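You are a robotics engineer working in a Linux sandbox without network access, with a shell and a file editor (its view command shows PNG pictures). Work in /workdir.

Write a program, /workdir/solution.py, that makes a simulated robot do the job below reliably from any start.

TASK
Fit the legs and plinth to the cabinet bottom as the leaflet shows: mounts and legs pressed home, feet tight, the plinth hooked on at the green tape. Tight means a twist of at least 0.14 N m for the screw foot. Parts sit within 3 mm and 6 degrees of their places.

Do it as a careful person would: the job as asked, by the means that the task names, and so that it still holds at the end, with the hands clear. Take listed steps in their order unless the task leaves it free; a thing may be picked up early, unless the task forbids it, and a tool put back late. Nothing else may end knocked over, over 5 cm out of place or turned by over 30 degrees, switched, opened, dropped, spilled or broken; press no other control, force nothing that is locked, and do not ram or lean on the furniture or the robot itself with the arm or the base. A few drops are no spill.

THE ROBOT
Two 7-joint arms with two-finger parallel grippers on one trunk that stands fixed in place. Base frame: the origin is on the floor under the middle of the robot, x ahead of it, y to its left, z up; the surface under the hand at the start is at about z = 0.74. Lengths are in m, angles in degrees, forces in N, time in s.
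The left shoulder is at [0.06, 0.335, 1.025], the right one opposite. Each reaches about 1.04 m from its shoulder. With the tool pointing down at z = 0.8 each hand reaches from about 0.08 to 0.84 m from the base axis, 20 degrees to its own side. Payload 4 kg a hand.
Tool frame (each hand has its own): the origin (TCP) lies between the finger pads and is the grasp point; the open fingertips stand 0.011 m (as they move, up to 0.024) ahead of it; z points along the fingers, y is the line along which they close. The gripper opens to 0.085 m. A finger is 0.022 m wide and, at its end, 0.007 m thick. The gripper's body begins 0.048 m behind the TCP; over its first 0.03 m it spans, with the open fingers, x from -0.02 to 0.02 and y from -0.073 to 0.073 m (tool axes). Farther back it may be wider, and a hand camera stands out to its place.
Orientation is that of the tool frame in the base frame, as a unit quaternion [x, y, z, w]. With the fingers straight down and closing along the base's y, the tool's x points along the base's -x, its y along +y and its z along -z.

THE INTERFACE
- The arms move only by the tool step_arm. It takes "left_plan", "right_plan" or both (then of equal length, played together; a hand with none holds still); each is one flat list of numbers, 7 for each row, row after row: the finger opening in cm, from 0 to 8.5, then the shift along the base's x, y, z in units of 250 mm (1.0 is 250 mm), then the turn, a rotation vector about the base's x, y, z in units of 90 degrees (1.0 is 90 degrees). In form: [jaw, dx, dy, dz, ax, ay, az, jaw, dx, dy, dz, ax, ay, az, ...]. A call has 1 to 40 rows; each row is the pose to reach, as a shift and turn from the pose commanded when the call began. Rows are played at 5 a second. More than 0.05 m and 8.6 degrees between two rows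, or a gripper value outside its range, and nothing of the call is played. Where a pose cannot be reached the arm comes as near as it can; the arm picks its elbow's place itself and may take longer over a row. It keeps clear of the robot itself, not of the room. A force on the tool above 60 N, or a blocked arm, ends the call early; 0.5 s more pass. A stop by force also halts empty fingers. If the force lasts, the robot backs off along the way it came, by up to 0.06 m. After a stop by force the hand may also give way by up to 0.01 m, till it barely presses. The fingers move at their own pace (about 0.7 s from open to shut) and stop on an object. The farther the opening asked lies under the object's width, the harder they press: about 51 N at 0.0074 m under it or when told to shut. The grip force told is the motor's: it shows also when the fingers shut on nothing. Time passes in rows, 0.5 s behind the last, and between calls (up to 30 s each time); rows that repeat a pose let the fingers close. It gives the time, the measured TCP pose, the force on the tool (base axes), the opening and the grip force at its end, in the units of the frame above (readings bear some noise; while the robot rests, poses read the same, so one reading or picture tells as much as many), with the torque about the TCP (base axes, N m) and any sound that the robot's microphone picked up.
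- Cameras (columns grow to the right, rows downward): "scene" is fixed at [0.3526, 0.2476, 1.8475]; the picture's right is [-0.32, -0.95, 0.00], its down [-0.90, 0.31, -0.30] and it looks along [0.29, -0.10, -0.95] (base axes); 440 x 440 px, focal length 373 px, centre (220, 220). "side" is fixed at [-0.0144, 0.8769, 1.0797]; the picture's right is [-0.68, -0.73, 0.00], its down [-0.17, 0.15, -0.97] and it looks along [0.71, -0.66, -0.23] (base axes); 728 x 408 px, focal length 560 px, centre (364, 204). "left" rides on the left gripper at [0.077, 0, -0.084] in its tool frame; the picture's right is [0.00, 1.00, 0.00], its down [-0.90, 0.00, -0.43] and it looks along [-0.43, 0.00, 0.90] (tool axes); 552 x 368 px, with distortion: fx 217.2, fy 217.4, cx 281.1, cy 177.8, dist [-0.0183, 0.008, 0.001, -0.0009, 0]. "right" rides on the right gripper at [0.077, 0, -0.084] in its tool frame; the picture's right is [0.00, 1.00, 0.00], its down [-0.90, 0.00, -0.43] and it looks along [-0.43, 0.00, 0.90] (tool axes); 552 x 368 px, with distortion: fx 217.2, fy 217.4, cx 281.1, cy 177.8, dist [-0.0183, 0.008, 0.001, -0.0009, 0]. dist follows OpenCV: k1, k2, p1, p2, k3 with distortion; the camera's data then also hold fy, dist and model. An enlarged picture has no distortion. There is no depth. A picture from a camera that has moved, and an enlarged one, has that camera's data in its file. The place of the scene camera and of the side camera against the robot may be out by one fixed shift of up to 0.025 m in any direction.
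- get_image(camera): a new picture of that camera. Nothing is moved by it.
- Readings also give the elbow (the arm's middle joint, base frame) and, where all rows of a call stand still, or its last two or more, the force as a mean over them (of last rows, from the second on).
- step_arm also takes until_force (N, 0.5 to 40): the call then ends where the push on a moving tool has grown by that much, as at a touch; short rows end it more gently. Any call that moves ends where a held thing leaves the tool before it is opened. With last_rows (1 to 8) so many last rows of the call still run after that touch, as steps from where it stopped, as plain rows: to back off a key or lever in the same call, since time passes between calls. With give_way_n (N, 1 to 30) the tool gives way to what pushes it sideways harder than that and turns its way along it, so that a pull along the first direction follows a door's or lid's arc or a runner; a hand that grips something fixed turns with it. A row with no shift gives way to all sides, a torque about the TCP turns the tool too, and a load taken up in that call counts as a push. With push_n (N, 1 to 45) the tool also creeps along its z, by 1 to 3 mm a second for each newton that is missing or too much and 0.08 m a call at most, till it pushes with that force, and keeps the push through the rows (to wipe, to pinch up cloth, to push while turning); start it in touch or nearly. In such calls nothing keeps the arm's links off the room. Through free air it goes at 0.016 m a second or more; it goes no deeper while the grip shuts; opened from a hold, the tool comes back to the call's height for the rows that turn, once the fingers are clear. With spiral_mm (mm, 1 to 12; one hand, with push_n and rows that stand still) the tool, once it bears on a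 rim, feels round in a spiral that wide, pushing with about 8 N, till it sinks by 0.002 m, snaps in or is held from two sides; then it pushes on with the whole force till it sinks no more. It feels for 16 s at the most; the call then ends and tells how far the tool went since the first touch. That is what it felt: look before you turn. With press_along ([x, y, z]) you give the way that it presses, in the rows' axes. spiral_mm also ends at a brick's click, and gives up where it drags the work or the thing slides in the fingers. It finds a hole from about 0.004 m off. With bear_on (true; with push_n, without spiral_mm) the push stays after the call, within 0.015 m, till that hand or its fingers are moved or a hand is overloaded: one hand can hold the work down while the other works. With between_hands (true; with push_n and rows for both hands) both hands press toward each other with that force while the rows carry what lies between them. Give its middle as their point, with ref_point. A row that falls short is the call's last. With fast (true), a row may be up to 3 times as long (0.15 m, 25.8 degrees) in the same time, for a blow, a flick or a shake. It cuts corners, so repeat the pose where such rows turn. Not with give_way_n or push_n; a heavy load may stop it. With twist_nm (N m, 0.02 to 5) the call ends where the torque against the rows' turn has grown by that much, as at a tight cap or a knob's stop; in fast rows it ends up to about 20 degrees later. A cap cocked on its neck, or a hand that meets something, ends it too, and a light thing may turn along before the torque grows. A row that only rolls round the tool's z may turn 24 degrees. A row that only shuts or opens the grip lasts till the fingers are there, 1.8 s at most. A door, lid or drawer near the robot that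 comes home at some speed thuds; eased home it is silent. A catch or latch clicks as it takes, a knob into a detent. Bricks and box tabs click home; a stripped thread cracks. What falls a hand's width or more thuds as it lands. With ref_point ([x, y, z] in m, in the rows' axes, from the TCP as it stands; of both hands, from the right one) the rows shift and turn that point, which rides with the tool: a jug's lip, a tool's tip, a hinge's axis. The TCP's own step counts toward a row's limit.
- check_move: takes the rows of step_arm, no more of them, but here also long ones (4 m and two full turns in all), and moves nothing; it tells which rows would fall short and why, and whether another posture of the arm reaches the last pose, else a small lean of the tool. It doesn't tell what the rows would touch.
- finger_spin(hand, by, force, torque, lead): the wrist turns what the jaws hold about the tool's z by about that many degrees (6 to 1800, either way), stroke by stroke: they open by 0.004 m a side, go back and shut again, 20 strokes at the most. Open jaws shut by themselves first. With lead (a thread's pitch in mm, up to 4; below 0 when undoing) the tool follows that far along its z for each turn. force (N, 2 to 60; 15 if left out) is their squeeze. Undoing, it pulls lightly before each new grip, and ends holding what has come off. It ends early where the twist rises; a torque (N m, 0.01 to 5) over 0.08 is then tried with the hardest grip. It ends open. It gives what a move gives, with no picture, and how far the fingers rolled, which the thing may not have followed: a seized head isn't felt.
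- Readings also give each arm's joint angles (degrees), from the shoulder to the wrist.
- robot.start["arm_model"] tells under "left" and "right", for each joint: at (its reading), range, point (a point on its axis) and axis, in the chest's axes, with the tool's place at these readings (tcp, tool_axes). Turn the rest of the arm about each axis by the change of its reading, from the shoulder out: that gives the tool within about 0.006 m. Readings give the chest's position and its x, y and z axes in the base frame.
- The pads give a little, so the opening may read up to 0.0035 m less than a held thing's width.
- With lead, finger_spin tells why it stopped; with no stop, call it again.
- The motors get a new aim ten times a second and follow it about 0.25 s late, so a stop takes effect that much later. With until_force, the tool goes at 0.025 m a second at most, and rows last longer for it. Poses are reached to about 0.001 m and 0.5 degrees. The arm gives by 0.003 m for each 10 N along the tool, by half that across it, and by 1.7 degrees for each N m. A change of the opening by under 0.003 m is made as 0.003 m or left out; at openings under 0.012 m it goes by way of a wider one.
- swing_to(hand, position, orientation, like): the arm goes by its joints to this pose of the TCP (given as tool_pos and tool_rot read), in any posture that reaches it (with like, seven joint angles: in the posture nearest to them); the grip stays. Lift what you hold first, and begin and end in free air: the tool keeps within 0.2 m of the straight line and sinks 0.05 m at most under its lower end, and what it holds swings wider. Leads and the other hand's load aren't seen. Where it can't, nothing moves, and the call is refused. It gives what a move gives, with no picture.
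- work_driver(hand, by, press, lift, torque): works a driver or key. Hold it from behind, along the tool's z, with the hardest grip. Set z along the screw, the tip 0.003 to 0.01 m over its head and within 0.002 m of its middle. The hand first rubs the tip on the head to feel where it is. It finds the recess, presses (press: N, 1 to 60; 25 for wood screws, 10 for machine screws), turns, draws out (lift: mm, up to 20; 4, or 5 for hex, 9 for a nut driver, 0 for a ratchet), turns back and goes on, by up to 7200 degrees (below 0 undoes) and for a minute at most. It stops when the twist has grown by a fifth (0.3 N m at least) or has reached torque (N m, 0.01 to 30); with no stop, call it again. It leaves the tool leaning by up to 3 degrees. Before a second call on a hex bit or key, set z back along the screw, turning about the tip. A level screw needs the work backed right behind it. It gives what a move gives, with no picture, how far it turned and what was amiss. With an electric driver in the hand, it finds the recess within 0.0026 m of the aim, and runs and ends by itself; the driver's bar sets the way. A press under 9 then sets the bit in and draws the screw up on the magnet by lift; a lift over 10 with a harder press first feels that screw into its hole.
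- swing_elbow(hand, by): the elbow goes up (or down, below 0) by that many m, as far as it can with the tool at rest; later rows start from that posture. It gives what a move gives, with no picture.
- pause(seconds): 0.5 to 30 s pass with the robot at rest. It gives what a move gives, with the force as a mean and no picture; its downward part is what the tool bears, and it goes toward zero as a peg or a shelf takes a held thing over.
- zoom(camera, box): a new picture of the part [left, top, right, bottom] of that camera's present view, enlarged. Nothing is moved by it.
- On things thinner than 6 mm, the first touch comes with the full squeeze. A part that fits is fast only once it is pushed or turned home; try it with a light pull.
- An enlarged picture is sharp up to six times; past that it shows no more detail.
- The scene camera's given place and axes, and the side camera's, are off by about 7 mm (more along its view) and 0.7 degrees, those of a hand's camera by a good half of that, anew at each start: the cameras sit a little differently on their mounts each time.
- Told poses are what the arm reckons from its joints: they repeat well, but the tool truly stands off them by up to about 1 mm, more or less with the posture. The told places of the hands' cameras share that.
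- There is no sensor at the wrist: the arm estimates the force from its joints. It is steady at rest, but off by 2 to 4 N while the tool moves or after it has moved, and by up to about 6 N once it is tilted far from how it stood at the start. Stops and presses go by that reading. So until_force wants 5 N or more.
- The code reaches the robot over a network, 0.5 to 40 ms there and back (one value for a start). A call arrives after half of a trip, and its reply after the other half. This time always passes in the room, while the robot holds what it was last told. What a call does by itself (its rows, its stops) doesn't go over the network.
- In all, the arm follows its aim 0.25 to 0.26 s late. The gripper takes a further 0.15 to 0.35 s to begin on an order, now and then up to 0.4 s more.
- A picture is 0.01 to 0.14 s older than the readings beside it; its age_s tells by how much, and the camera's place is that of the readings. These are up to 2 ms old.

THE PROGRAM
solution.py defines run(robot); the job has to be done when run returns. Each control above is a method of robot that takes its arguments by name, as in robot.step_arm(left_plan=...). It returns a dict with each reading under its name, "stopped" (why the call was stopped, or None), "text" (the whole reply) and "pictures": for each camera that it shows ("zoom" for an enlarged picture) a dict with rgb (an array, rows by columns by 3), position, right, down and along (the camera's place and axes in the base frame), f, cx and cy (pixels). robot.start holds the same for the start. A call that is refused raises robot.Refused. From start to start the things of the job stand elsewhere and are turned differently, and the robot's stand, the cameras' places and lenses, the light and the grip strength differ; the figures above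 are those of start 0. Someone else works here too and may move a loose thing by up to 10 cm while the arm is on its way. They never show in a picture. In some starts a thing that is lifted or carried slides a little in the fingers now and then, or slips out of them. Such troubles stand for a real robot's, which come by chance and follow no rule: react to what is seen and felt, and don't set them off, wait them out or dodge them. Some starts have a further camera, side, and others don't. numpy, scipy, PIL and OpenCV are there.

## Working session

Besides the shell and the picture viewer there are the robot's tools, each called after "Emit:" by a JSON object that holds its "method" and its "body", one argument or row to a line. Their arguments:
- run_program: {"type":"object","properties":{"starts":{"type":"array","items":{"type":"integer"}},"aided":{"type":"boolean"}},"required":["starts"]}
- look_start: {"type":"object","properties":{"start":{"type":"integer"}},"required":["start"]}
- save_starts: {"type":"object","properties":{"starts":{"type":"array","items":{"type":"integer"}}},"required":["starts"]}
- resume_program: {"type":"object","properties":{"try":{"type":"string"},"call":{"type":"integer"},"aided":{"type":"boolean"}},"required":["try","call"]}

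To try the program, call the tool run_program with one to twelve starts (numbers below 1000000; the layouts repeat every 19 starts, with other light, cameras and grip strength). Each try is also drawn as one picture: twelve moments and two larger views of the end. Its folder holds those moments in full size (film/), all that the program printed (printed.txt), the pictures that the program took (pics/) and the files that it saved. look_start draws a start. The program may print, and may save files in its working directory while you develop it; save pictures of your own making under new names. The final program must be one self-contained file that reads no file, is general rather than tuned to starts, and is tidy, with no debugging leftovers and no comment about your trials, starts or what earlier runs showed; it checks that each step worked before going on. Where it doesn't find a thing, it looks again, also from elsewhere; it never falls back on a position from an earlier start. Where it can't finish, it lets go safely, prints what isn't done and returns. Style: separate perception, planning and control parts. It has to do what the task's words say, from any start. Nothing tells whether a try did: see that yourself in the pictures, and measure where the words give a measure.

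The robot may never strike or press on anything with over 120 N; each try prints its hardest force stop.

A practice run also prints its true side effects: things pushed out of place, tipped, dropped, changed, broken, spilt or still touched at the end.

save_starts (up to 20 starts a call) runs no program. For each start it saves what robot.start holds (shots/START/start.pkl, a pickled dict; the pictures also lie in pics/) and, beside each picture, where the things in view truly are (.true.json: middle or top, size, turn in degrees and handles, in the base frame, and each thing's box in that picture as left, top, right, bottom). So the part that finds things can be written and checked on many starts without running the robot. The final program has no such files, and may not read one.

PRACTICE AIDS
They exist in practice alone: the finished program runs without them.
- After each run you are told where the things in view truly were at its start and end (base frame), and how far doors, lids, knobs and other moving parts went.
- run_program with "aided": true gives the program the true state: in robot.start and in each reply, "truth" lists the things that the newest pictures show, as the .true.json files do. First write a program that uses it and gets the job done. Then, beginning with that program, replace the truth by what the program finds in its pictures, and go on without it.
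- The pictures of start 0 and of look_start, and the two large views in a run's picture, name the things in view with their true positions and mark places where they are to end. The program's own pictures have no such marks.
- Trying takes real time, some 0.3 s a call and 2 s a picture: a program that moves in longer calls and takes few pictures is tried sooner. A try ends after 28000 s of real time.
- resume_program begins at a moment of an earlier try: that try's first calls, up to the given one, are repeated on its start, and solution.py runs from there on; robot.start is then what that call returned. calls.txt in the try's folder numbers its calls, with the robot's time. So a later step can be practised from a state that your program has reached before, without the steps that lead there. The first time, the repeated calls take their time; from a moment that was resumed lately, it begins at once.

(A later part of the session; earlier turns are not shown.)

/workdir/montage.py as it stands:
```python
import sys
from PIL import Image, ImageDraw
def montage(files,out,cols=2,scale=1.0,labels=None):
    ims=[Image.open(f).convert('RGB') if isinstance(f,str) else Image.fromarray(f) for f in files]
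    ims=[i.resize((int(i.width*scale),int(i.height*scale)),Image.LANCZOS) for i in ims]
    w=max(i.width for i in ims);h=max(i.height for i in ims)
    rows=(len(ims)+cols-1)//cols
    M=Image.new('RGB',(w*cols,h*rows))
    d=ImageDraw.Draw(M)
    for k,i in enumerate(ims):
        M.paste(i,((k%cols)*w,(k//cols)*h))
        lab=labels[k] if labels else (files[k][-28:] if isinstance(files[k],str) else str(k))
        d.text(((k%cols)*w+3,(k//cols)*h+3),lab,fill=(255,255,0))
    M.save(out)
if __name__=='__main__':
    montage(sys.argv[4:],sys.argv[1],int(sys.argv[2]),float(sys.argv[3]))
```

Emit:
{"method": "run_program", "body": {
  "starts": [0]
}}

```text
start 0: the program ran to its end; ended at 10 s after 18 calls; force stops 0; side effects: none; picture: runs/003_start0/film.png
truly, at the start (base frame, m): cabinet bottom panel middle [0.64, 0.15, 0.749], turned -90.0 degrees; plinth clip middle [0.5, -0.183, 0.747], turned 33.0 degrees; plinth clip middle [0.61, -0.228, 0.747], turned 9.0 degrees; plinth board middle [0.695, -0.312, 0.808], turned -97.0 degrees; leg mount middle [0.51, 0.44, 0.764], turned -90.0 degrees; cabinet leg middle [0.509, 0.519, 0.8], turned -142.0 degrees; screw foot middle [0.449, 0.06, 0.756], turned 10.0 degrees; leg mount middle [0.596, 0.44, 0.764], turned -90.0 degrees; cabinet leg middle [0.571, 0.549, 0.756], turned -98.0 degrees; screw foot middle [0.615, -0.139, 0.756], turned -71.0 degrees; leg mount middle [0.682, 0.44, 0.764], turned -90.0 degrees; cabinet leg middle [0.652, 0.574, 0.756], turned 74.0 degrees; screw foot middle [0.714, -0.146, 0.756], turned 179.0 degrees; leg mount middle [0.823, 0.429, 0.76], turned -95.0 degrees; cabinet leg middle [0.807, 0.61, 0.756], turned 113.0 degrees; screw foot middle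 [0.835, -0.146, 0.756], turned -127.0 degrees
truly, at the end (base frame, m): cabinet bottom panel middle [0.64, 0.15, 0.749], turned -90.0 degrees; plinth clip middle [0.5, -0.183, 0.747], turned 33.0 degrees; plinth clip middle [0.61, -0.228, 0.747], turned 9.0 degrees; plinth board middle [0.695, -0.312, 0.808], turned -97.0 degrees; leg mount middle [0.51, 0.44, 0.764], turned -90.0 degrees; cabinet leg middle [0.509, 0.519, 0.8], turned -142.0 degrees; screw foot middle [0.449, 0.06, 0.756], turned 10.0 degrees; leg mount middle [0.596, 0.44, 0.764], turned -90.0 degrees; cabinet leg middle [0.571, 0.549, 0.756], turned -98.0 degrees; screw foot middle [0.615, -0.139, 0.756], turned -71.0 degrees; leg mount middle [0.682, 0.44, 0.764], turned -90.0 degrees; cabinet leg middle [0.652, 0.574, 0.756], turned 74.0 degrees; screw foot middle [0.714, -0.146, 0.756], turned 179.0 degrees; leg mount middle [0.823, 0.429, 0.76], turned -95.0 degrees; cabinet leg middle [0.807, 0.61, 0.756], turned 113.0 degrees; screw foot middle [0.835, -0.146, 0.756], turned -127.0 degrees
7801, 0.4701, 0.9195]
left_tool_rot: [-0.001, 0.985, 0.003, 0.173]
left_wrist_force: [-0.4, -0.2, 1.0]
left_ft_torque: [-0.02, -0.02, -0.04]
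left_width: 0.0851
left_grasp_force: 0.0
left_joint angles: [-27.8, 56.7, -41.6, 52.9, 36.5, 60.6, 174.5]
left_elbow: [0.366, 0.499, 1.26]
right_tool_pos: [0.5501, -0.1801, 0.8502]
right_tool_rot: [0.001, 1.0, 0.0, 0.0]
right_wrist_force: [0.0, 0.2, 0.1]
right_ft_torque: [-0.08, 0.05, 0.02]
right_width: 0.0851
right_grasp_force: 0.0
right_joint angles: [-11.1, 50.1, -51.3, 87.7, 42.3, 63.1, 129.9]
right_elbow: [0.372, -0.399, 1.2978]
right joints allow a turn about the tool's z of: [360.0, -60.0]
chest position: [0.0001, 0.0001, 1.0247]
chest axes: [[1.0, 0.0, 0.0], [0.0, 1.0, 0.0], [0.0, 0.0, 1.0]]
zoom 0.4193141460418701 [213, 68, 341, 153] {'position': array([ 0.4724, -0.18  ,  0.9345]), 'right': array([ 2.1e-03,  1.0e+00, -1.0e-04]), 'down': array([ 0.9025, -0.0019,  0.4308]), 'along': array([ 0.4308, -0.001 , -0.9025]), 'f': 930.9, 'cx': 293.1, 'cy': 475.8, 'age_s': 0.03}
zoom 0.3860330581665039 [184, 187, 285, 254] {'position': array([ 0.4724, -0.18  ,  0.9345]), 'right': array([ 2.1e-03,  1.0e+00, -1.0e-04]), 'down': array([ 0.9025, -0.0018,  0.4308]), 'along': array([ 0.4308, -0.001 , -0.9025]), 'f': 1183.8, 'cx': 530.5, 'cy': -47.1, 'age_s': 0.047}
{'stopped': None, 'text': 'right hand would fall short: row 3, 4 (row 3: joint 4 at its end (1 is at the shoulder); short by 0.082 m and 0.0 degrees; no clear posture reaches the last pose from here)', 'right hand would fall short': 'row 3, 4 (row 3: joint 4 at its end (1 is at the shoulder); short by 0.082 m and 0.0 degrees; no clear posture reaches the last pose from here)', 'pictures': {}}
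clock: 9.6
left_tool_pos: [0.7801, 0.4701, 0.9196]
left_tool_rot: [-0.001, 0.985, 0.003, 0.173]
left_wrist_force: [-0.5, -0.2, 1.0]
left_mean force: [-0.44, -0.21, 1.0]
left_ft_torque: [-0.02, -0.03, -0.03]
left_width: 0.0851
left_grasp_force: 0.0
left_joint angles: [-27.8, 56.6, -41.6, 52.9, 36.5, 60.6, 174.5]
left_elbow: [0.366, 0.499, 1.26]
right_tool_pos: [0.5501, -0.1801, 0.8502]
right_tool_rot: [0.001, 1.0, 0.0, 0.0]
right_wrist_force: [-0.1, 0.3, 0.0]
right_mean force: [-0.1, 0.05, 0.11]
right_ft_torque: [-0.1, 0.03, 0.02]
right_width: 0.0851
right_grasp_force: 0.0
right_joint angles: [-11.1, 50.1, -51.3, 87.7, 42.3, 63.1, 129.9]
right_elbow: [0.372, -0.399, 1.2978]
chest position: [0.0001, 0.0001, 1.0247]
chest axes: [[1.0, 0.0, 0.0], [0.0, 1.0, 0.0], [0.0, 0.0, 1.0]]
```

```bash
cd /workdir; R=runs/003_start0; head -c 1500 $R/printed.txt; echo; grep -E '^[0-9.]+ \[|^zoom' $R/printed.txt | cut -c1-70; ls $R/pics | tr '\n' ' '; python3 montage.py view/a.png 3 1 $R/pics/*left.png $R/pics/*zoom.png
```

```text
0.7141039371490479 [] clock: 1.2
left_tool_pos: [0.5795, 0.1507, 1.0797]
left_tool_rot: [0.0, 1.0, -0.001, -0.001]
left_wrist_force: [-0.6, -0.8, -0.3]
left_ft_torque: [-0.02, -0.06, 0.04]
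left_width: 0.0851
left_grasp_force: 0.1
left_joint angles: [4.3, 37.8, -34.5, 52.0, 20.3, 95.1, 149.1]
left_elbow: [0.3148, 0.3172, 1.3589]
right_tool_pos: [0.4925, -0.2296, 1.0036]
right_tool_rot: [0.001, 1.0, 0.0, 0.0]
right_wrist_force: [0.3, 0.0, 0.1]
right_ft_torque: [-0.01, 0.03, 0.01]
right_width: 0.0851
right_grasp_force: 0.0
right_joint angles: [-25.0, 33.6, -63.0, 87.7, 30.4, 77.5, 139.1]
right_elbow: [0.263, -0.4348, 1.3781]
left joints allow a turn about the tool's z of: [30.0, -350.0]
chest position: [0.0001, 0.0001, 1.0247]
chest axes: [[1.0, 0.0, 0.0], [0.0, 1.0, 0.0], [0.0, 0.0, 1.0]]
zoom 0.40361595153808594 [317, 68, 434, 146] {'position': array([0.5022, 0.1512, 1.1643]), 'right': array([-1.e-04,  1.e+00, -6.e-04]), 'down': array([9.031e-01, 4.000e-04, 4.296e-01]), 'along': array([ 4.296e-01, -5.000e-04, -9.031e-01]), 'f': 1008.0, 'cx': -167.0, 'cy': 518.0, 'age_s': 0.047}
zoom 0.41193413734436035 [127, 68, 244, 146] {'position': array([0.5023, 0.1512, 1.1643]), 'right': array([-2.e-04,  1.e+00, -4.e-04]), 'down': array([9.028e-01, 4.000e-04, 4.301e-01]), 'along': array([ 4.301e-01, -2.000e-04, -9.028e-01]), 'f': 1013.7, 'cx': 725.2, 'cy': 519.0, 'age_s': 0.031}
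zoom 0.36801695823669434 [311, 157, 410, 223] {'position': array([0.5022, 0.1512, 1.1644]), 'right': array([-2.
0.7141039371490479 [] clock: 1.2
zoom 0.40361595153808594 [317, 68, 434, 146] {'position': array([0.502
zoom 0.41193413734436035 [127, 68, 244, 146] {'position': array([0.502
zoom 0.36801695823669434 [311, 157, 410, 223] {'position': array([0.50
zoom 0.3674135208129883 [151, 157, 250, 223] {'position': array([0.502
1.0853793621063232 [] clock: 3.7
zoom 0.4499025344848633 [215, 75, 329, 151] {'position': array([0.4723
zoom 0.4332458972930908 [224, 153, 323, 218] {'position': array([0.472
zoom 0.3925168514251709 [294, 73, 453, 179] {'position': array([0.4723
1.0336546897888184 [] clock: 5.6
zoom 0.5716617107391357 [186, 96, 302, 174] {'position': array([0.6789
zoom 0.37996721267700195 [310, 58, 497, 183] {'position': array([0.678
1.4187862873077393 [] clock: 8.0
zoom 0.4193141460418701 [213, 68, 341, 153] {'position': array([ 0.472
zoom 0.3860330581665039 [184, 187, 285, 254] {'position': array([ 0.47
000_left.json 000_left.png 000_right.json 000_right.png 000_scene.json 000_scene.png 000_side.json 000_side.png 002_left.json 002_left.png 003_zoom.json 003_zoom.png 004_zoom.json 004_zoom.png 005_zoom.json 005_zoom.png 006_zoom.json 006_zoom.png 008_zoom.json 008_zoom.png 009_zoom.json 009_zoom.png 010_zoom.json 010_zoom.png 013_zoom.json 013_zoom.png 014_zoom.json 014_zoom.png 016_zoom.json 016_zoom.png 017_zoom.json 017_zoom.png 
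```

View /workdir/view/a.png

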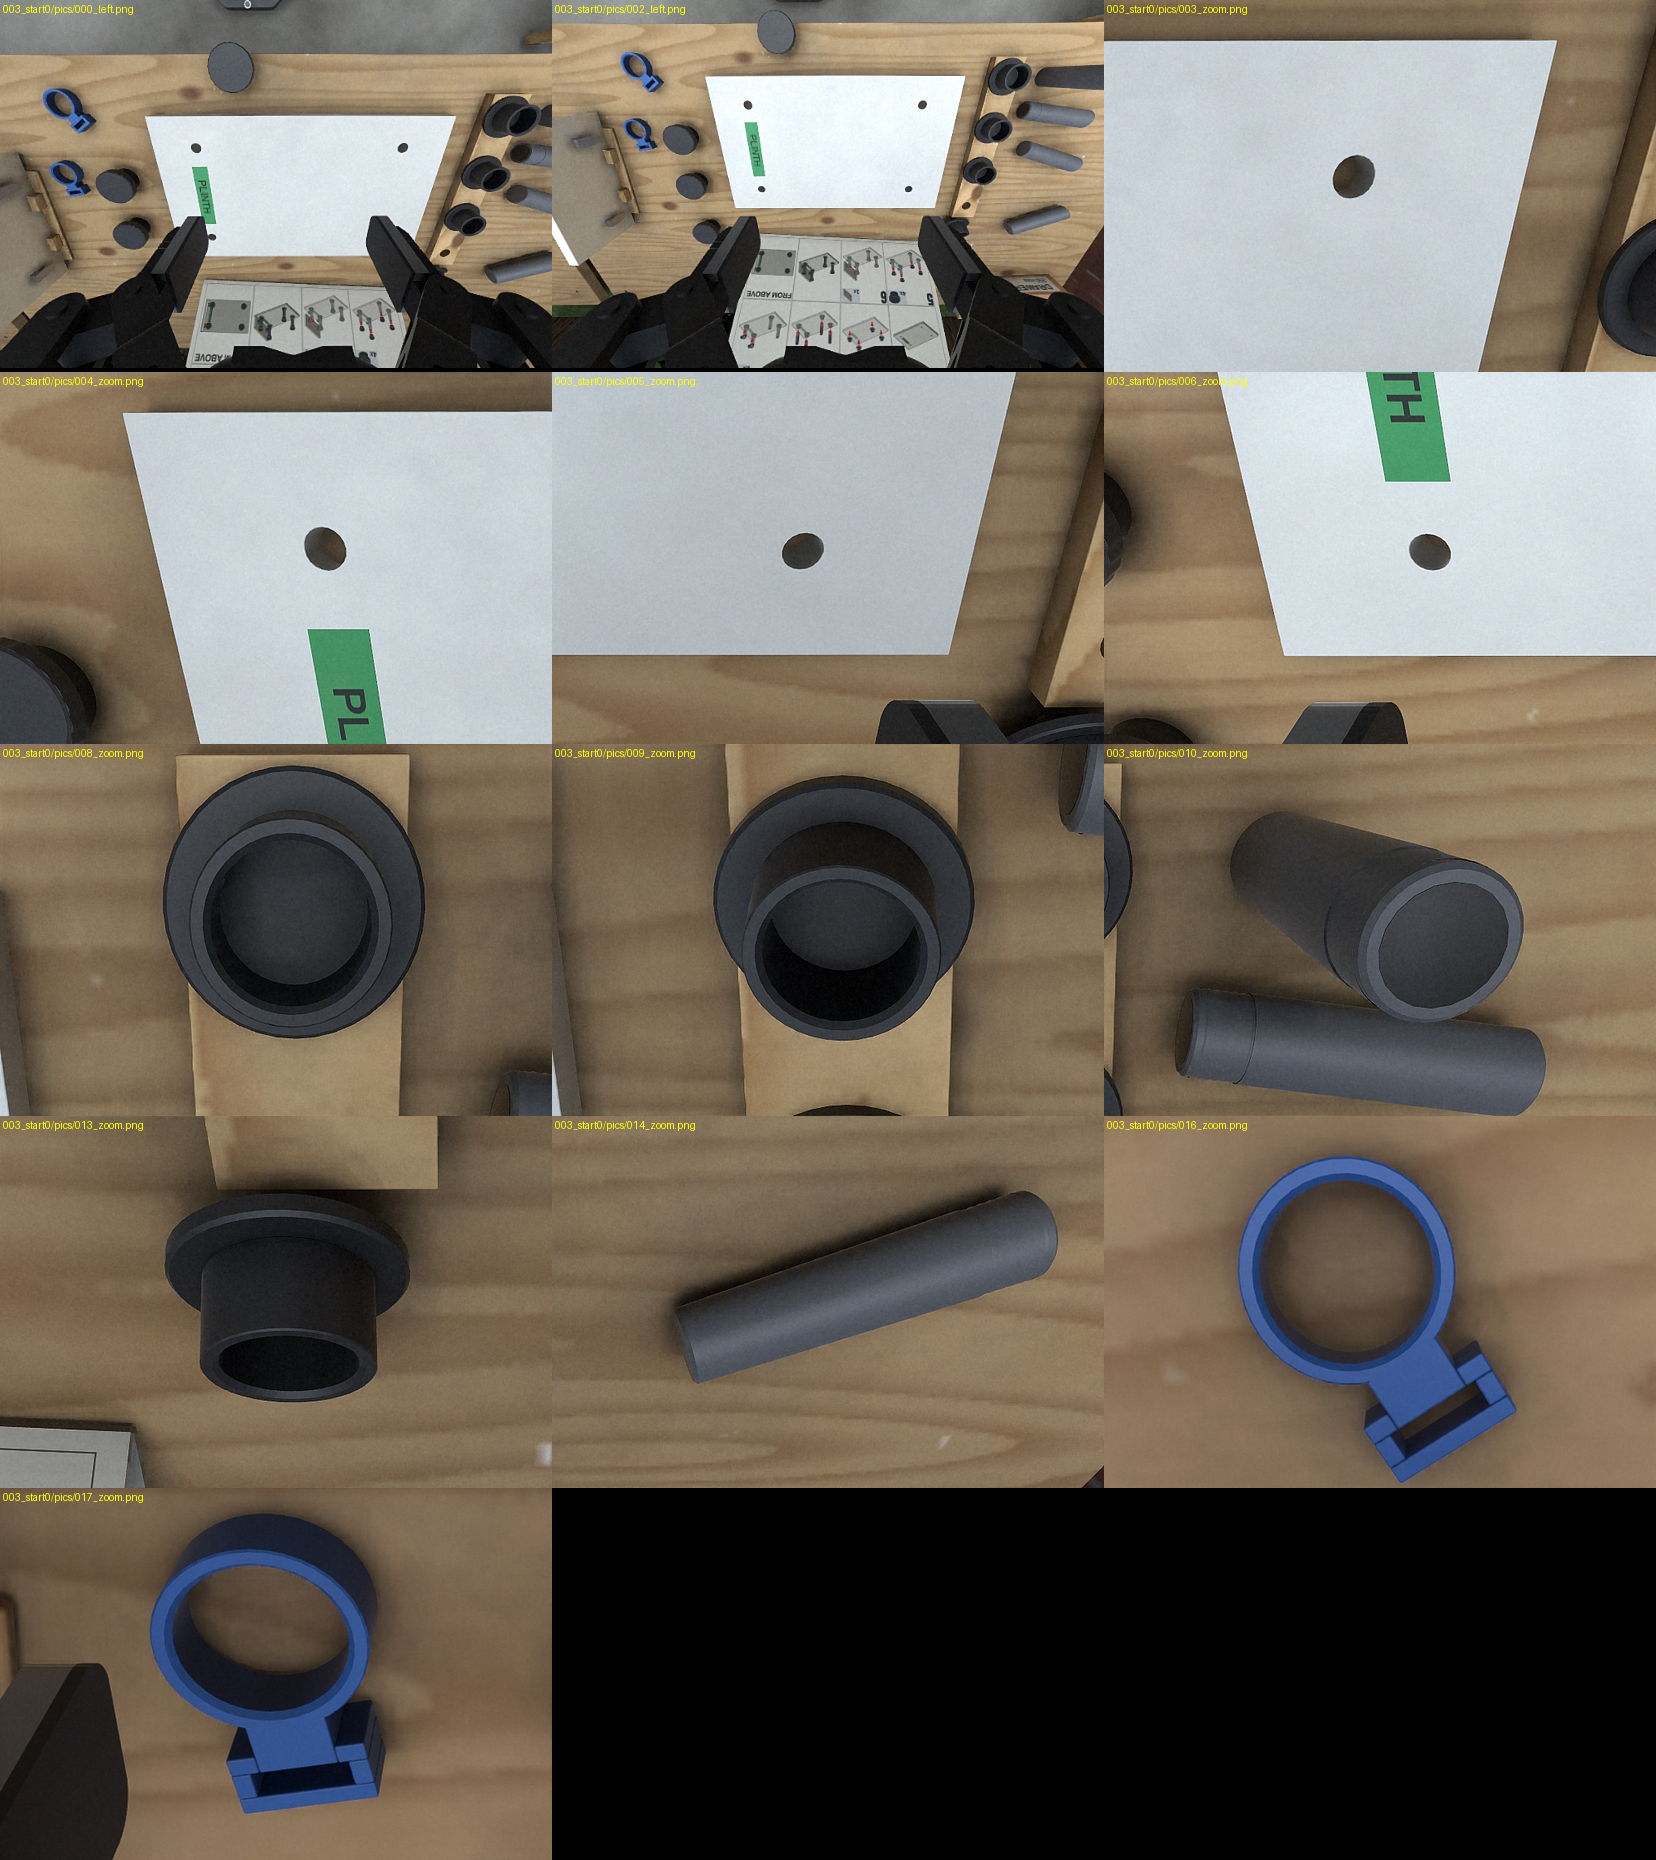

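```bash
cd /workdir; cat runs/003_start0/calls.txt | tr '\n' ';'; grep -E "joints allow|stopped" runs/003_start0/printed.txt | cut -c1-200; cat > dev.py <<'EOF'
import json,glob,pickle,numpy as np,cv2
from PIL import Image
def loadpic(f):
    f=f.replace('.png','').replace('.json','')
    d=json.load(open(f+'.json')); d={k:(np.array(v) if isinstance(v,list) else v) for k,v in d.items()}
    d['rgb']=np.array(Image.open(f+'.png').convert('RGB')); return d
def truth(s):
    T={}
    for f in glob.glob(f'/workdir/shots/{s}/pics/*.true.json'):
        for t in json.load(open(f))['things']: T[(t['name'],tuple(t['centre']))]=t
    return list(T.values())
def start(s): return pickle.load(open(f'/workdir/shots/{s}/start.pkl','rb'))
def onplane(p,u,v,z):
    d=p['along']+p['right']*(u-p['cx'])/p['f']+p['down']*(v-p['cy'])/p['f']
    return p['position']+d*(z-p['position'][2])/d[2]
EOF
python3 - <<'EOF'
from dev import *
np.set_printoptions(precision=4,suppress=True)
H=[]
for k in (3,4,5,6):
    p=loadpic(f'runs/003_start0/pics/00{k}_zoom')
    g=p['rgb'][...,2]; n,l,st,c=cv2.connectedComponentsWithStats((g<130).astype(np.uint8))
    for i in range(1,n):
        if 800<st[i,4]<2000 and abs(st[i,2]-st[i,3])<10:
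            ys,xs=np.nonzero(l==i); P=np.array([onplane(p,x+.5,y+.5,.758) for x,y in zip(xs,ys)])
            print(k,P.mean(0),np.ptp(P,axis=0)); H.append(P.mean(0))
for s in range(19):
    d=start(s); print(s,[(k,round(v['f']),v['rgb'].shape[:2],np.round(v['position'],2).tolist()) for k,v in d['pictures'].items() if k!='right'], np.round(d['pictures']['left'].get('dist',[0]),3))
EOF
```

```text
1 1.2 s step_arm;2 1.2 s get_image;3 1.2 s zoom;4 1.3 s zoom;5 1.3 s zoom;6 1.4 s zoom;7 3.7 s step_arm;8 3.8 s zoom;9 3.8 s zoom;10 3.9 s zoom;11 5.6 s step_arm;12 5.6 s zoom;13 5.7 s zoom;14 8.0 s step_arm;15 8.0 s zoom;16 8.1 s zoom;17 8.1 s check_move;18 9.6 s pause;left joints allow a turn about the tool's z of: [30.0, -350.0]
left joints allow a turn about the tool's z of: [30.0, -360.0]
left joints allow a turn about the tool's z of: [0.0, -360.0]
right joints allow a turn about the tool's z of: [360.0, -60.0]
{'stopped': None, 'text': 'right hand would fall short: row 3, 4 (row 3: joint 4 at its end (1 is at the shoulder); short by 0.082 m and 0.0 degrees; no clear posture reaches the last pose from here)'
3 [0.5502 0.3112 0.758 ] [0.0154 0.0158 0.    ]
4 [ 0.551  -0.0019  0.758 ] [0.0157 0.0156 0.    ]
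5 [0.7216 0.3113 0.758 ] [0.0153 0.0158 0.    ]
6 [ 0.722  -0.0013  0.758 ] [0.0152 0.0156 0.    ]
0 [('scene', 373, (440, 440), [0.35, 0.25, 1.85]), ('left', 217, (368, 552), [0.45, 0.13, 1.07]), ('side', 560, (408, 728), [-0.01, 0.88, 1.08])] [-0.018  0.008  0.001 -0.001  0.   ]
1 [('scene', 378, (440, 440), [0.37, 0.35, 1.9]), ('left', 217, (368, 552), [0.42, 0.21, 1.06]), ('side', 471, (408, 728), [0.35, 1.25, 1.15])] [-0.018  0.008  0.001 -0.001  0.   ]
2 [('scene', 361, (440, 440), [0.29, 0.24, 1.85]), ('left', 217, (368, 552), [0.43, 0.21, 1.1]), ('side', 517, (408, 728), [-0.03, 0.95, 1.2])] [-0.018  0.008  0.001 -0.001  0.   ]
3 [('scene', 367, (440, 440), [0.51, 0.32, 1.9]), ('left', 217, (368, 552), [0.36, 0.13, 1.16]), ('side', 400, (408, 728), [0.29, 1.0, 1.3])] [-0.018  0.008  0.001 -0.001  0.   ]
4 [('scene', 373, (440, 440), [0.3, 0.21, 1.86]), ('left', 217, (368, 552), [0.46, 0.1, 1.08]), ('side', 560, (408, 728), [-0.13, 1.58, 1.55])] [-0.018  0.008  0.001 -0.001  0.   ]
5 [('scene', 361, (440, 440), [0.69, 0.21, 1.94]), ('left', 217, (368, 552), [0.38, 0.08, 1.16]), ('side', 560, (408, 728), [0.07, 1.29, 1.21])] [-0.018  0.008  0.001 -0.001  0.   ]
6 [('scene', 363, (440, 440), [0.37, 0.25, 1.89]), ('left', 217, (368, 552), [0.48, 0.29, 1.07]), ('side', 548, (408, 728), [-0.04, 0.93, 1.2])] [-0.018  0.008  0.001 -0.001  0.   ]
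7 [('scene', 388, (440, 440), [0.72, 0.26, 1.92]), ('left', 217, (368, 552), [0.45, 0.13, 1.08]), ('side', 435, (408, 728), [0.34, 1.04, 1.22])] [-0.018  0.008  0.001 -0.001  0.   ]
8 [('scene', 372, (440, 440), [0.29, 0.33, 1.93]), ('left', 217, (368, 552), [0.44, 0.18, 1.1]), ('side', 560, (408, 728), [-0.0, 1.48, 1.19])] [-0.018  0.008  0.001 -0.001  0.   ]
9 [('scene', 356, (440, 440), [0.27, 0.33, 1.85]), ('left', 217, (368, 552), [0.44, 0.17, 1.11]), ('side', 558, (408, 728), [0.24, 1.07, 1.08])] [-0.018  0.008  0.001 -0.001  0.   ]
10 [('scene', 360, (440, 440), [0.34, 0.26, 1.86]), ('left', 217, (368, 552), [0.37, 0.12, 1.13]), ('side', 455, (408, 728), [0.25, 0.92, 1.25])] [-0.018  0.008  0.001 -0.001  0.   ]
11 [('scene', 365, (440, 440), [0.33, 0.24, 1.88]), ('left', 217, (368, 552), [0.45, 0.14, 1.12]), ('side', 457, (408, 728), [0.1, 0.96, 1.27])] [-0.018  0.008  0.001 -0.001  0.   ]
12 [('scene', 338, (440, 440), [0.4, 0.12, 1.86]), ('left', 217, (368, 552), [0.37, 0.1, 1.17]), ('side', 560, (408, 728), [-0.12, 1.24, 1.19])] [-0.018  0.008  0.001 -0.001  0.   ]
13 [('scene', 369, (440, 440), [0.81, 0.28, 1.89]), ('left', 217, (368, 552), [0.48, 0.28, 1.07]), ('side', 560, (408, 728), [0.01, 1.36, 1.33])] [-0.018  0.008  0.001 -0.001  0.   ]
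14 [('scene', 344, (440, 440), [0.31, 0.08, 1.91]), ('left', 217, (368, 552), [0.38, 0.06, 1.07]), ('side', 508, (408, 728), [0.21, 1.01, 1.09])] [-0.018  0.008  0.001 -0.001  0.   ]
15 [('scene', 480, (440, 440), [0.07, 0.23, 2.13]), ('left', 217, (368, 552), [0.37, 0.09, 1.17]), ('side', 560, (408, 728), [-0.04, 0.8, 1.13])] [-0.018  0.008  0.001 -0.001  0.   ]
16 [('scene', 340, (440, 440), [0.34, 0.25, 1.86]), ('left', 217, (368, 552), [0.46, 0.11, 1.08]), ('side', 486, (408, 728), [0.29, 1.02, 1.3])] [-0.018  0.008  0.001 -0.001  0.   ]
17 [('scene', 360, (440, 440), [0.3, 0.16, 1.87]), ('left', 217, (368, 552), [0.45, 0.13, 1.11]), ('side', 446, (408, 728), [0.49, -0.81, 1.3])] [-0.018  0.008  0.001 -0.001  0.   ]
18 [('scene', 344, (440, 440), [0.35, 0.07, 1.88]), ('left', 217, (368, 552), [0.46, 0.1, 1.07]), ('side', 560, (408, 728), [-0.28, 1.06, 1.22])] [-0.018  0.008  0.001 -0.001  0.   ]
```

```bash
cd /workdir; python3 - <<'EOF'
from dev import *
np.set_printoptions(precision=3,suppress=True,linewidth=200)
for s in range(19):
    p=[t for t in truth(s) if 'panel' in t['name']][0]
    a=np.radians(p['yaw']+90); R=np.array([[np.cos(a),-np.sin(a)],[np.sin(a),np.cos(a)]])
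    out=''
    for hx in (-.085,.085):
        for hy in (.155,-.155):
            h=np.array(p['centre'][:2])+R@[hx,hy]
            d=[np.linalg.norm(np.r_[h-[0.06,sy],0.89+0.3095-1.025]) for sy in (.335,-.335)]
            out+=f' {h} L{d[0]:.3f} R{d[1]:.3f} |'
    print(s,out)
m=start(0)['arm_model']
for h in m:
    P=np.array(m[h]['point']);A=np.array(m[h]['axis'])
    print(h,np.linalg.norm(np.diff(P,axis=0),axis=1))
    for i in range(6):
        n=np.cross(A[i],A[i+1]); print(i,'common normal',abs((P[i+1]-P[i])@n/np.linalg.norm(n)),A[i]@A[i+1])
print(start(5)['arm_model']['left'])
EOF
```

```text
0  [0.555 0.305] L0.526 R0.828 | [ 0.555 -0.005] L0.625 R0.620 | [0.725 0.305] L0.688 R0.939 | [ 0.725 -0.005] L0.767 R0.763 |
1  [0.593 0.468] L0.576 R0.979 | [0.571 0.158] L0.569 R0.732 | [0.763 0.456] L0.734 R1.072 | [0.741 0.146] L0.728 R0.852 |
2  [0.572 0.428] L0.549 R0.935 | [0.562 0.118] L0.574 R0.698 | [0.742 0.422] L0.710 R1.034 | [0.732 0.112] L0.729 R0.825 |
3  [0.552 0.311] L0.523 R0.831 | [0.574 0.001] L0.637 R0.639 | [0.722 0.323] L0.685 R0.949 | [0.744 0.013] L0.775 R0.787 |
4  [0.503 0.304] L0.477 R0.797 | [ 0.536 -0.004] L0.610 R0.605 | [0.672 0.322] L0.637 R0.915 | [0.705 0.014] L0.741 R0.753 |
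5  [0.572 0.274] L0.544 R0.815 | [ 0.566 -0.035] L0.651 R0.614 | [0.742 0.271] L0.707 R0.929 | [ 0.736 -0.038] L0.792 R0.759 |
6  [0.546 0.399] L0.520 R0.897 | [0.556 0.089] L0.581 R0.676 | [0.716 0.405] L0.682 R1.004 | [0.726 0.095] L0.729 R0.812 |
7  [0.567 0.315] L0.536 R0.842 | [0.577 0.005] L0.638 R0.643 | [0.737 0.321] L0.699 R0.958 | [0.747 0.011] L0.780 R0.789 |
8  [0.564 0.39 ] L0.537 R0.901 | [0.57  0.081] L0.596 R0.680 | [0.734 0.393] L0.699 R1.008 | [0.74  0.084] L0.745 R0.817 |
9  [0.589 0.329] L0.557 R0.867 | [0.583 0.02 ] L0.635 R0.656 | [0.759 0.326] L0.720 R0.978 | [0.753 0.017] L0.783 R0.797 |
10  [0.567 0.266] L0.541 R0.806 | [ 0.573 -0.043] L0.661 R0.615 | [0.737 0.269] L0.702 R0.924 | [ 0.743 -0.04 ] L0.798 R0.764 |
11  [0.54  0.372] L0.512 R0.872 | [0.53  0.062] L0.571 R0.639 | [0.71  0.366] L0.674 R0.972 | [0.7   0.056] L0.719 R0.770 |
12  [0.574 0.312] L0.544 R0.845 | [0.564 0.002] L0.628 R0.631 | [0.744 0.306] L0.707 R0.954 | [ 0.734 -0.004] L0.774 R0.771 |
13  [0.517 0.408] L0.494 R0.889 | [0.527 0.098] L0.552 R0.661 | [0.687 0.414] L0.655 R0.992 | [0.697 0.104] L0.700 R0.793 |
14  [0.567 0.258] L0.542 R0.800 | [ 0.573 -0.051] L0.665 R0.611 | [0.737 0.261] L0.703 R0.919 | [ 0.743 -0.048] L0.802 R0.761 |
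15  [0.508 0.255] L0.487 R0.761 | [ 0.518 -0.055] L0.627 R0.565 | [0.678 0.261] L0.646 R0.876 | [ 0.688 -0.049] L0.757 R0.712 |
16  [0.558 0.304] L0.528 R0.829 | [ 0.552 -0.005] L0.624 R0.618 | [0.728 0.301] L0.691 R0.939 | [ 0.722 -0.008] L0.766 R0.759 |
17  [0.548 0.264] L0.523 R0.793 | [ 0.554 -0.045] L0.647 R0.598 | [0.718 0.267] L0.684 R0.909 | [ 0.724 -0.042] L0.783 R0.746 |
18  [0.557 0.325] L0.527 R0.845 | [0.547 0.015] L0.608 R0.624 | [0.727 0.319] L0.690 R0.951 | [0.717 0.009] L0.753 R0.762 |
left [0.129 0.21  0.211 0.209 0.106 0.168]
0 common normal 3.81017098525912e-05 0.0
1 common normal 8.927473194674067e-05 -1.6899999999997243e-05
2 common normal 5.021988663207672e-05 4.078000000001074e-05
3 common normal 3.2739455033085327e-06 -1.1020000000021912e-05
4 common normal 1.3535358830612196e-05 -2.7780000000033395e-05
5 common normal 2.3612547055760636e-05 -1.5420000000000005e-05
right [0.129 0.21  0.21  0.209 0.106 0.168]
0 common normal 9.629909045952265e-06 0.0
1 common normal 1.1766760280111181e-05 1.4609999999997981e-05
2 common normal 3.295039465344342e-05 2.1249999999950596e-05
3 common normal 7.431382814918311e-06 1.525999999998374e-05
4 common normal 7.71652988982629e-05 -1.859999999968324e-06
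5 common normal 4.5982265634770366e-05 -6.232999999999998e-05
{'at': [19.03, 23.23, -21.66, 72.81, 8.37, 85.52, 140.2], 'range': [[-175.0, 175.0], [-126.0, 126.0], [-175.0, 175.0], [2.0, 145.0], [-175.0, 175.0], [-117.0, 117.0], [-175.0, 175.0]], 'point': [[0.06, 0.33, -0.1284], [0.0618, 0.3351, 0.0], [0.1423, 0.3141, 0.1933], [0.2167, 0.2821, 0.3876], [0.3725, 0.1444, 0.3721], [0.4536, 0.0767, 0.3638], [0.4534, 0.0766, 0.1963]], 'axis': [[0.0, 0.0, -1.0], [0.326, 0.9454, 0.0], [0.3729, -0.1286, 0.9189], [0.6237, 0.768, -0.1456], [0.7666, -0.6374, -0.0786], [0.6393, 0.769, -0.0005], [-0.0006, -0.0001, -1.0]], 'slides': [False, False, False, False, False, False, False], 'tcp': [0.4533, 0.0766, 0.0543], 'tool_axes': [[-1.0, -0.001, 0.0006], [-0.001, 1.0, -0.0001], [-0.0006, -0.0001, -1.0]]}
```

```bash
cd /workdir
cat > solution.py <<'EOF'
import numpy as np, time, pickle
from scipy.spatial.transform import Rotation as Rot
def run(robot):
    st={'r':robot.start}
    def pose(h):
        return np.array(st['r'][h+'_tool_pos']), Rot.from_quat(st['r'][h+'_tool_rot'])
    def move(h,p,R,jaw=8.5):
        p0,R0=pose(h); d=np.array(p)-p0; rv=(R*R0.inv()).as_rotvec(degrees=True)
        n=int(max(np.linalg.norm(d)/0.04,np.linalg.norm(rv)/8,4))+1
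        rows=[]
        for i in range(1,n+1): rows+=[jaw,*(d*i/n/0.25),*(rv*i/n/90)]
        st['r']=r=robot.step_arm(**{h+'_plan':[float(x) for x in rows]})
        print('move',r['clock'],r['stopped'],r[h+'_tool_pos'],r[h+'_tool_rot'],r[h+'_joint angles'],r[h+'_width'],r[h+'_wrist_force'],r[h+'_ft_torque'])
    def swing(h,p,R,like=None):
        t=time.time()
        try:
            kw={} if like is None else {'like':like}
            st['r']=r=robot.swing_to(hand=h,position=list(p),orientation=[float(x) for x in R.as_quat()],**kw)
            print('swing',round(time.time()-t,1),r['clock'],r['stopped'],r[h+'_tool_pos'],r[h+'_tool_rot'],r[h+'_joint angles'],r[h+'_wrist_force'],r[h+'_ft_torque'],[k for k in r if not k.startswith(('left_','right_'))])
        except robot.Refused as e: print('refused',e)
    D=Rot.from_quat([0,1,0,0]); Z=lambda a:Rot.from_euler('z',a,degrees=True); Y=lambda a:Rot.from_euler('y',a,degrees=True)
    P=[0.45,0.447,0.95]
    def shot():
        robot.zoom(camera='side',box=[200,20,530,205])
    swing('right',[0.35,-0.55,1.05],Z(150)*D)
    move('left',P,Z(-42.8)*D); shot()
    move('left',P,Z(-42.8)*D,4.0); shot(); robot.get_image(camera='left')
    move('left',P,Z(-42.8)*D,0); shot(); robot.get_image(camera='left')
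    swing('left',P,Z(47.2)*D); shot()
    swing('left',P,Z(137.2)*D); shot()
    swing('left',[0.6,0.3,1.0],Y(-45)*Z(180)*D,[0,30,-20,90,0,20,0])
    move('left',[0.6,0.3,0.9],Y(-45)*Z(180)*D)
    move('left',[0.5,0.3,0.9],Y(-45)*Z(180)*D)
    move('left',[0.8,0.3,0.9],Y(-45)*Z(180)*D)
    move('left',[0.8,0.3,0.9],Y(-45)*Z(180)*D)
    move('left',[0.7,0.0,0.95],Y(-25)*Z(180)*D)
    swing('left',[0.6,0.5,1.0],Z(90)*Y(-45)*Z(180)*D)
    swing('left',[0.35,0.6,1.05],Z(-150)*D)
    robot.get_image(camera='scene')
EOF
```

```text
(no output)
```

Emit:
{"method": "run_program", "body": {
  "starts": [0]
}}

```text
start 0: the program ran to its end; ended at 48 s after 22 calls; force stops 0; side effects: none; picture: runs/004_start0/film.png
truly, at the start (base frame, m): cabinet bottom panel middle [0.64, 0.15, 0.749], turned -90.0 degrees; plinth clip middle [0.5, -0.183, 0.747], turned 33.0 degrees; plinth clip middle [0.61, -0.228, 0.747], turned 9.0 degrees; plinth board middle [0.695, -0.312, 0.808], turned -97.0 degrees; leg mount middle [0.51, 0.44, 0.764], turned -90.0 degrees; cabinet leg middle [0.509, 0.519, 0.8], turned -142.0 degrees; screw foot middle [0.449, 0.06, 0.756], turned 10.0 degrees; leg mount middle [0.596, 0.44, 0.764], turned -90.0 degrees; cabinet leg middle [0.571, 0.549, 0.756], turned -98.0 degrees; screw foot middle [0.615, -0.139, 0.756], turned -71.0 degrees; leg mount middle [0.682, 0.44, 0.764], turned -90.0 degrees; cabinet leg middle [0.652, 0.574, 0.756], turned 74.0 degrees; screw foot middle [0.714, -0.146, 0.756], turned 179.0 degrees; leg mount middle [0.823, 0.429, 0.76], turned -95.0 degrees; cabinet leg middle [0.807, 0.61, 0.756], turned 113.0 degrees; screw foot middle [0.835, -0.146, 0.756], turned -127.0 degrees
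truly, at the end (base frame, m): cabinet bottom panel middle [0.64, 0.15, 0.749], turned -90.0 degrees; plinth clip middle [0.5, -0.183, 0.747], turned 33.0 degrees; plinth clip middle [0.61, -0.228, 0.747], turned 9.0 degrees; plinth board middle [0.695, -0.312, 0.808], turned -97.0 degrees; leg mount middle [0.51, 0.44, 0.764], turned -90.0 degrees; cabinet leg middle [0.509, 0.519, 0.8], turned -142.0 degrees; screw foot middle [0.449, 0.06, 0.756], turned 10.0 degrees; leg mount middle [0.596, 0.44, 0.764], turned -90.0 degrees; cabinet leg middle [0.571, 0.549, 0.756], turned -98.0 degrees; screw foot middle [0.615, -0.139, 0.756], turned -71.0 degrees; leg mount middle [0.682, 0.44, 0.764], turned -90.0 degrees; cabinet leg middle [0.652, 0.574, 0.756], turned 74.0 degrees; screw foot middle [0.714, -0.146, 0.756], turned 179.0 degrees; leg mount middle [0.823, 0.429, 0.76], turned -95.0 degrees; cabinet leg middle [0.807, 0.61, 0.756], turned 113.0 degrees; screw foot middle [0.835, -0.146, 0.756], turned -127.0 degrees
[-0.07, -0.08, 0.1] ['stopped', 'text', 'clock', 'chest position', 'chest axes', 'pictures']
move 10.5 None [0.4494, 0.4462, 0.9502] [0.365, 0.931, 0.001, 0.001] [-59.5, 69.0, -109.0, 100.8, 65.3, 103.3, 175.2] 0.0851 [-0.6, 0.6, 0.3] [-0.13, 0.12, 0.12]
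move 13.4 None [0.4504, 0.4483, 0.9501] [0.366, 0.93, 0.0, 0.001] [-59.6, 69.1, -109.0, 100.5, 65.5, 103.4, 175.6] 0.0397 [-1.1, 0.1, 0.4] [-0.03, -0.04, 0.18]
move 15.6 None [0.4502, 0.447, 0.9496] [0.362, 0.932, 0.0, -0.004] [-59.2, 68.9, -108.5, 100.2, 65.2, 103.5, 175.1] 0.0 [-0.8, 0.6, 0.8] [-0.12, -0.17, 0.02]
swing 2.5 19.0 None [0.4503, 0.4474, 0.9501] [-0.399, 0.917, -0.002, 0.001] [-53.1, 28.1, -52.2, 100.7, 24.5, 63.2, 125.8] [-1.1, -1.2, 0.1] [0.07, -0.08, 0.08] ['stopped', 'text', 'clock', 'chest position', 'chest axes', 'pictures']
swing 2.7 22.8 None [0.4502, 0.4467, 0.9502] [0.931, -0.365, 0.002, -0.002] [-9.0, 18.9, 10.3, 102.5, -3.9, 58.6, 63.6] [-1.3, -0.3, -0.6] [-0.08, -0.2, 0.13] ['stopped', 'text', 'clock', 'chest position', 'chest axes', 'pictures']
swing 4.1 28.3 None [0.5999, 0.3006, 1.0005] [0.925, 0.0, 0.381, 0.0] [13.8, 12.8, 10.4, 120.5, 23.1, 2.5, -27.2] [-1.4, -0.1, -0.9] [-0.12, -0.28, -0.06] ['stopped', 'text', 'clock', 'chest position', 'chest axes', 'pictures']
move 29.9 None [0.6002, 0.2994, 0.8994] [0.924, 0.0, 0.383, 0.001] [25.0, 27.7, 26.3, 128.7, 22.0, -20.8, -30.1] 0.0848 [0.8, -2.1, 2.0] [0.09, 0.15, 0.24]
move 33.0 None [0.4991, 0.3002, 0.9009] [0.923, -0.002, 0.386, -0.002] [-1.9, 20.0, -11.9, 145.3, -18.4, -31.6, 12.5] 0.0848 [0.5, -1.2, 0.1] [0.05, 0.11, 0.13]
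move 35.2 None [0.8013, 0.2995, 0.8995] [0.924, 0.0, 0.382, 0.001] [6.7, 43.6, 5.9, 88.7, -22.5, 3.2, 17.8] 0.0848 [-0.2, -0.9, -0.2] [-0.06, -0.08, 0.05]
move 36.8 None [0.7999, 0.3003, 0.8997] [0.924, 0.0, 0.383, 0.001] [6.5, 43.4, 5.6, 89.1, -22.5, 2.8, 17.9] 0.0848 [-0.1, -1.6, 0.2] [0.04, -0.04, 0.07]
move 39.1 None [0.6996, 0.0001, 0.95] [0.977, 0.003, 0.215, -0.004] [49.4, 49.6, 38.3, 59.9, -19.9, 55.4, -20.1] 0.0848 [-0.1, 0.4, 1.2] [0.0, 0.08, 0.05]
swing 2.1 42.4 None [0.6, 0.5004, 0.9999] [0.654, 0.653, 0.272, -0.269] [39.9, 55.9, 75.9, 79.7, -12.5, 62.5, -68.9] [1.9, -1.3, 0.5] [0.19, 0.42, 0.4] ['stopped', 'text', 'clock', 'chest position', 'chest axes', 'pictures']
swing 3.3 47.5 None [0.3501, 0.5998, 1.0496] [0.966, 0.26, -0.001, -0.003] [-21.8, 12.8, 26.8, 92.3, -5.7, 76.2, 19.2] [0.6, 0.3, -0.4] [0.02, 0.18, 0.08] ['stopped', 'text', 'clock', 'chest position', 'chest axes', 'pictures']
```

```bash
cd /workdir; R=$(ls -d runs/*|tail -1); cat $R/printed.txt | head -12; python3 - <<EOF
from dev import *
from montage import montage
fs=sorted(glob.glob('$R/pics/*zoom.png'))
ims=[]
for f in fs:
    p=loadpic(f); im=(255*(p['rgb']/255.)**0.55).astype(np.uint8).copy()
    P=np.array([0.45,0.447,0.95]); 
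    def pr(X):
        d=X-p['position']; return (int(p['cx']+p['f']*d@p['right']/(d@p['along'])),int(p['cy']+p['f']*d@p['down']/(d@p['along'])))
    for a in np.arange(-0.12,0.121,0.02):
        for b in np.arange(-0.02,0.2,0.02):
            cv2.circle(im,pr(P+a*p['right']+[0,0,b]),1 if abs(a)+abs(b)>1e-6 else 3,(255,0,0),-1)
    ims.append(im)
montage(ims+sorted(glob.glob('$R/pics/*left.png'))[1:]+sorted(glob.glob('$R/pics/*scene.png'))[1:],'view/a.png',2,1)
EOF
```

```text
swing 3.3 7.2 None [0.3501, -0.5503, 1.0498] [0.966, -0.259, -0.002, 0.0] [-22.6, 8.2, 17.2, 97.1, -2.4, 75.2, 10.3] [-1.2, 0.8, -0.3] [-0.07, -0.08, 0.1] ['stopped', 'text', 'clock', 'chest position', 'chest axes', 'pictures']
move 10.5 None [0.4494, 0.4462, 0.9502] [0.365, 0.931, 0.001, 0.001] [-59.5, 69.0, -109.0, 100.8, 65.3, 103.3, 175.2] 0.0851 [-0.6, 0.6, 0.3] [-0.13, 0.12, 0.12]
move 13.4 None [0.4504, 0.4483, 0.9501] [0.366, 0.93, 0.0, 0.001] [-59.6, 69.1, -109.0, 100.5, 65.5, 103.4, 175.6] 0.0397 [-1.1, 0.1, 0.4] [-0.03, -0.04, 0.18]
move 15.6 None [0.4502, 0.447, 0.9496] [0.362, 0.932, 0.0, -0.004] [-59.2, 68.9, -108.5, 100.2, 65.2, 103.5, 175.1] 0.0 [-0.8, 0.6, 0.8] [-0.12, -0.17, 0.02]
swing 2.5 19.0 None [0.4503, 0.4474, 0.9501] [-0.399, 0.917, -0.002, 0.001] [-53.1, 28.1, -52.2, 100.7, 24.5, 63.2, 125.8] [-1.1, -1.2, 0.1] [0.07, -0.08, 0.08] ['stopped', 'text', 'clock', 'chest position', 'chest axes', 'pictures']
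swing 2.7 22.8 None [0.4502, 0.4467, 0.9502] [0.931, -0.365, 0.002, -0.002] [-9.0, 18.9, 10.3, 102.5, -3.9, 58.6, 63.6] [-1.3, -0.3, -0.6] [-0.08, -0.2, 0.13] ['stopped', 'text', 'clock', 'chest position', 'chest axes', 'pictures']
swing 4.1 28.3 None [0.5999, 0.3006, 1.0005] [0.925, 0.0, 0.381, 0.0] [13.8, 12.8, 10.4, 120.5, 23.1, 2.5, -27.2] [-1.4, -0.1, -0.9] [-0.12, -0.28, -0.06] ['stopped', 'text', 'clock', 'chest position', 'chest axes', 'pictures']
move 29.9 None [0.6002, 0.2994, 0.8994] [0.924, 0.0, 0.383, 0.001] [25.0, 27.7, 26.3, 128.7, 22.0, -20.8, -30.1] 0.0848 [0.8, -2.1, 2.0] [0.09, 0.15, 0.24]
move 33.0 None [0.4991, 0.3002, 0.9009] [0.923, -0.002, 0.386, -0.002] [-1.9, 20.0, -11.9, 145.3, -18.4, -31.6, 12.5] 0.0848 [0.5, -1.2, 0.1] [0.05, 0.11, 0.13]
move 35.2 None [0.8013, 0.2995, 0.8995] [0.924, 0.0, 0.382, 0.001] [6.7, 43.6, 5.9, 88.7, -22.5, 3.2, 17.8] 0.0848 [-0.2, -0.9, -0.2] [-0.06, -0.08, 0.05]
move 36.8 None [0.7999, 0.3003, 0.8997] [0.924, 0.0, 0.383, 0.001] [6.5, 43.4, 5.6, 89.1, -22.5, 2.8, 17.9] 0.0848 [-0.1, -1.6, 0.2] [0.04, -0.04, 0.07]
move 39.1 None [0.6996, 0.0001, 0.95] [0.977, 0.003, 0.215, -0.004] [49.4, 49.6, 38.3, 59.9, -19.9, 55.4, -20.1] 0.0848 [-0.1, 0.4, 1.2] [0.0, 0.08, 0.05]
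```

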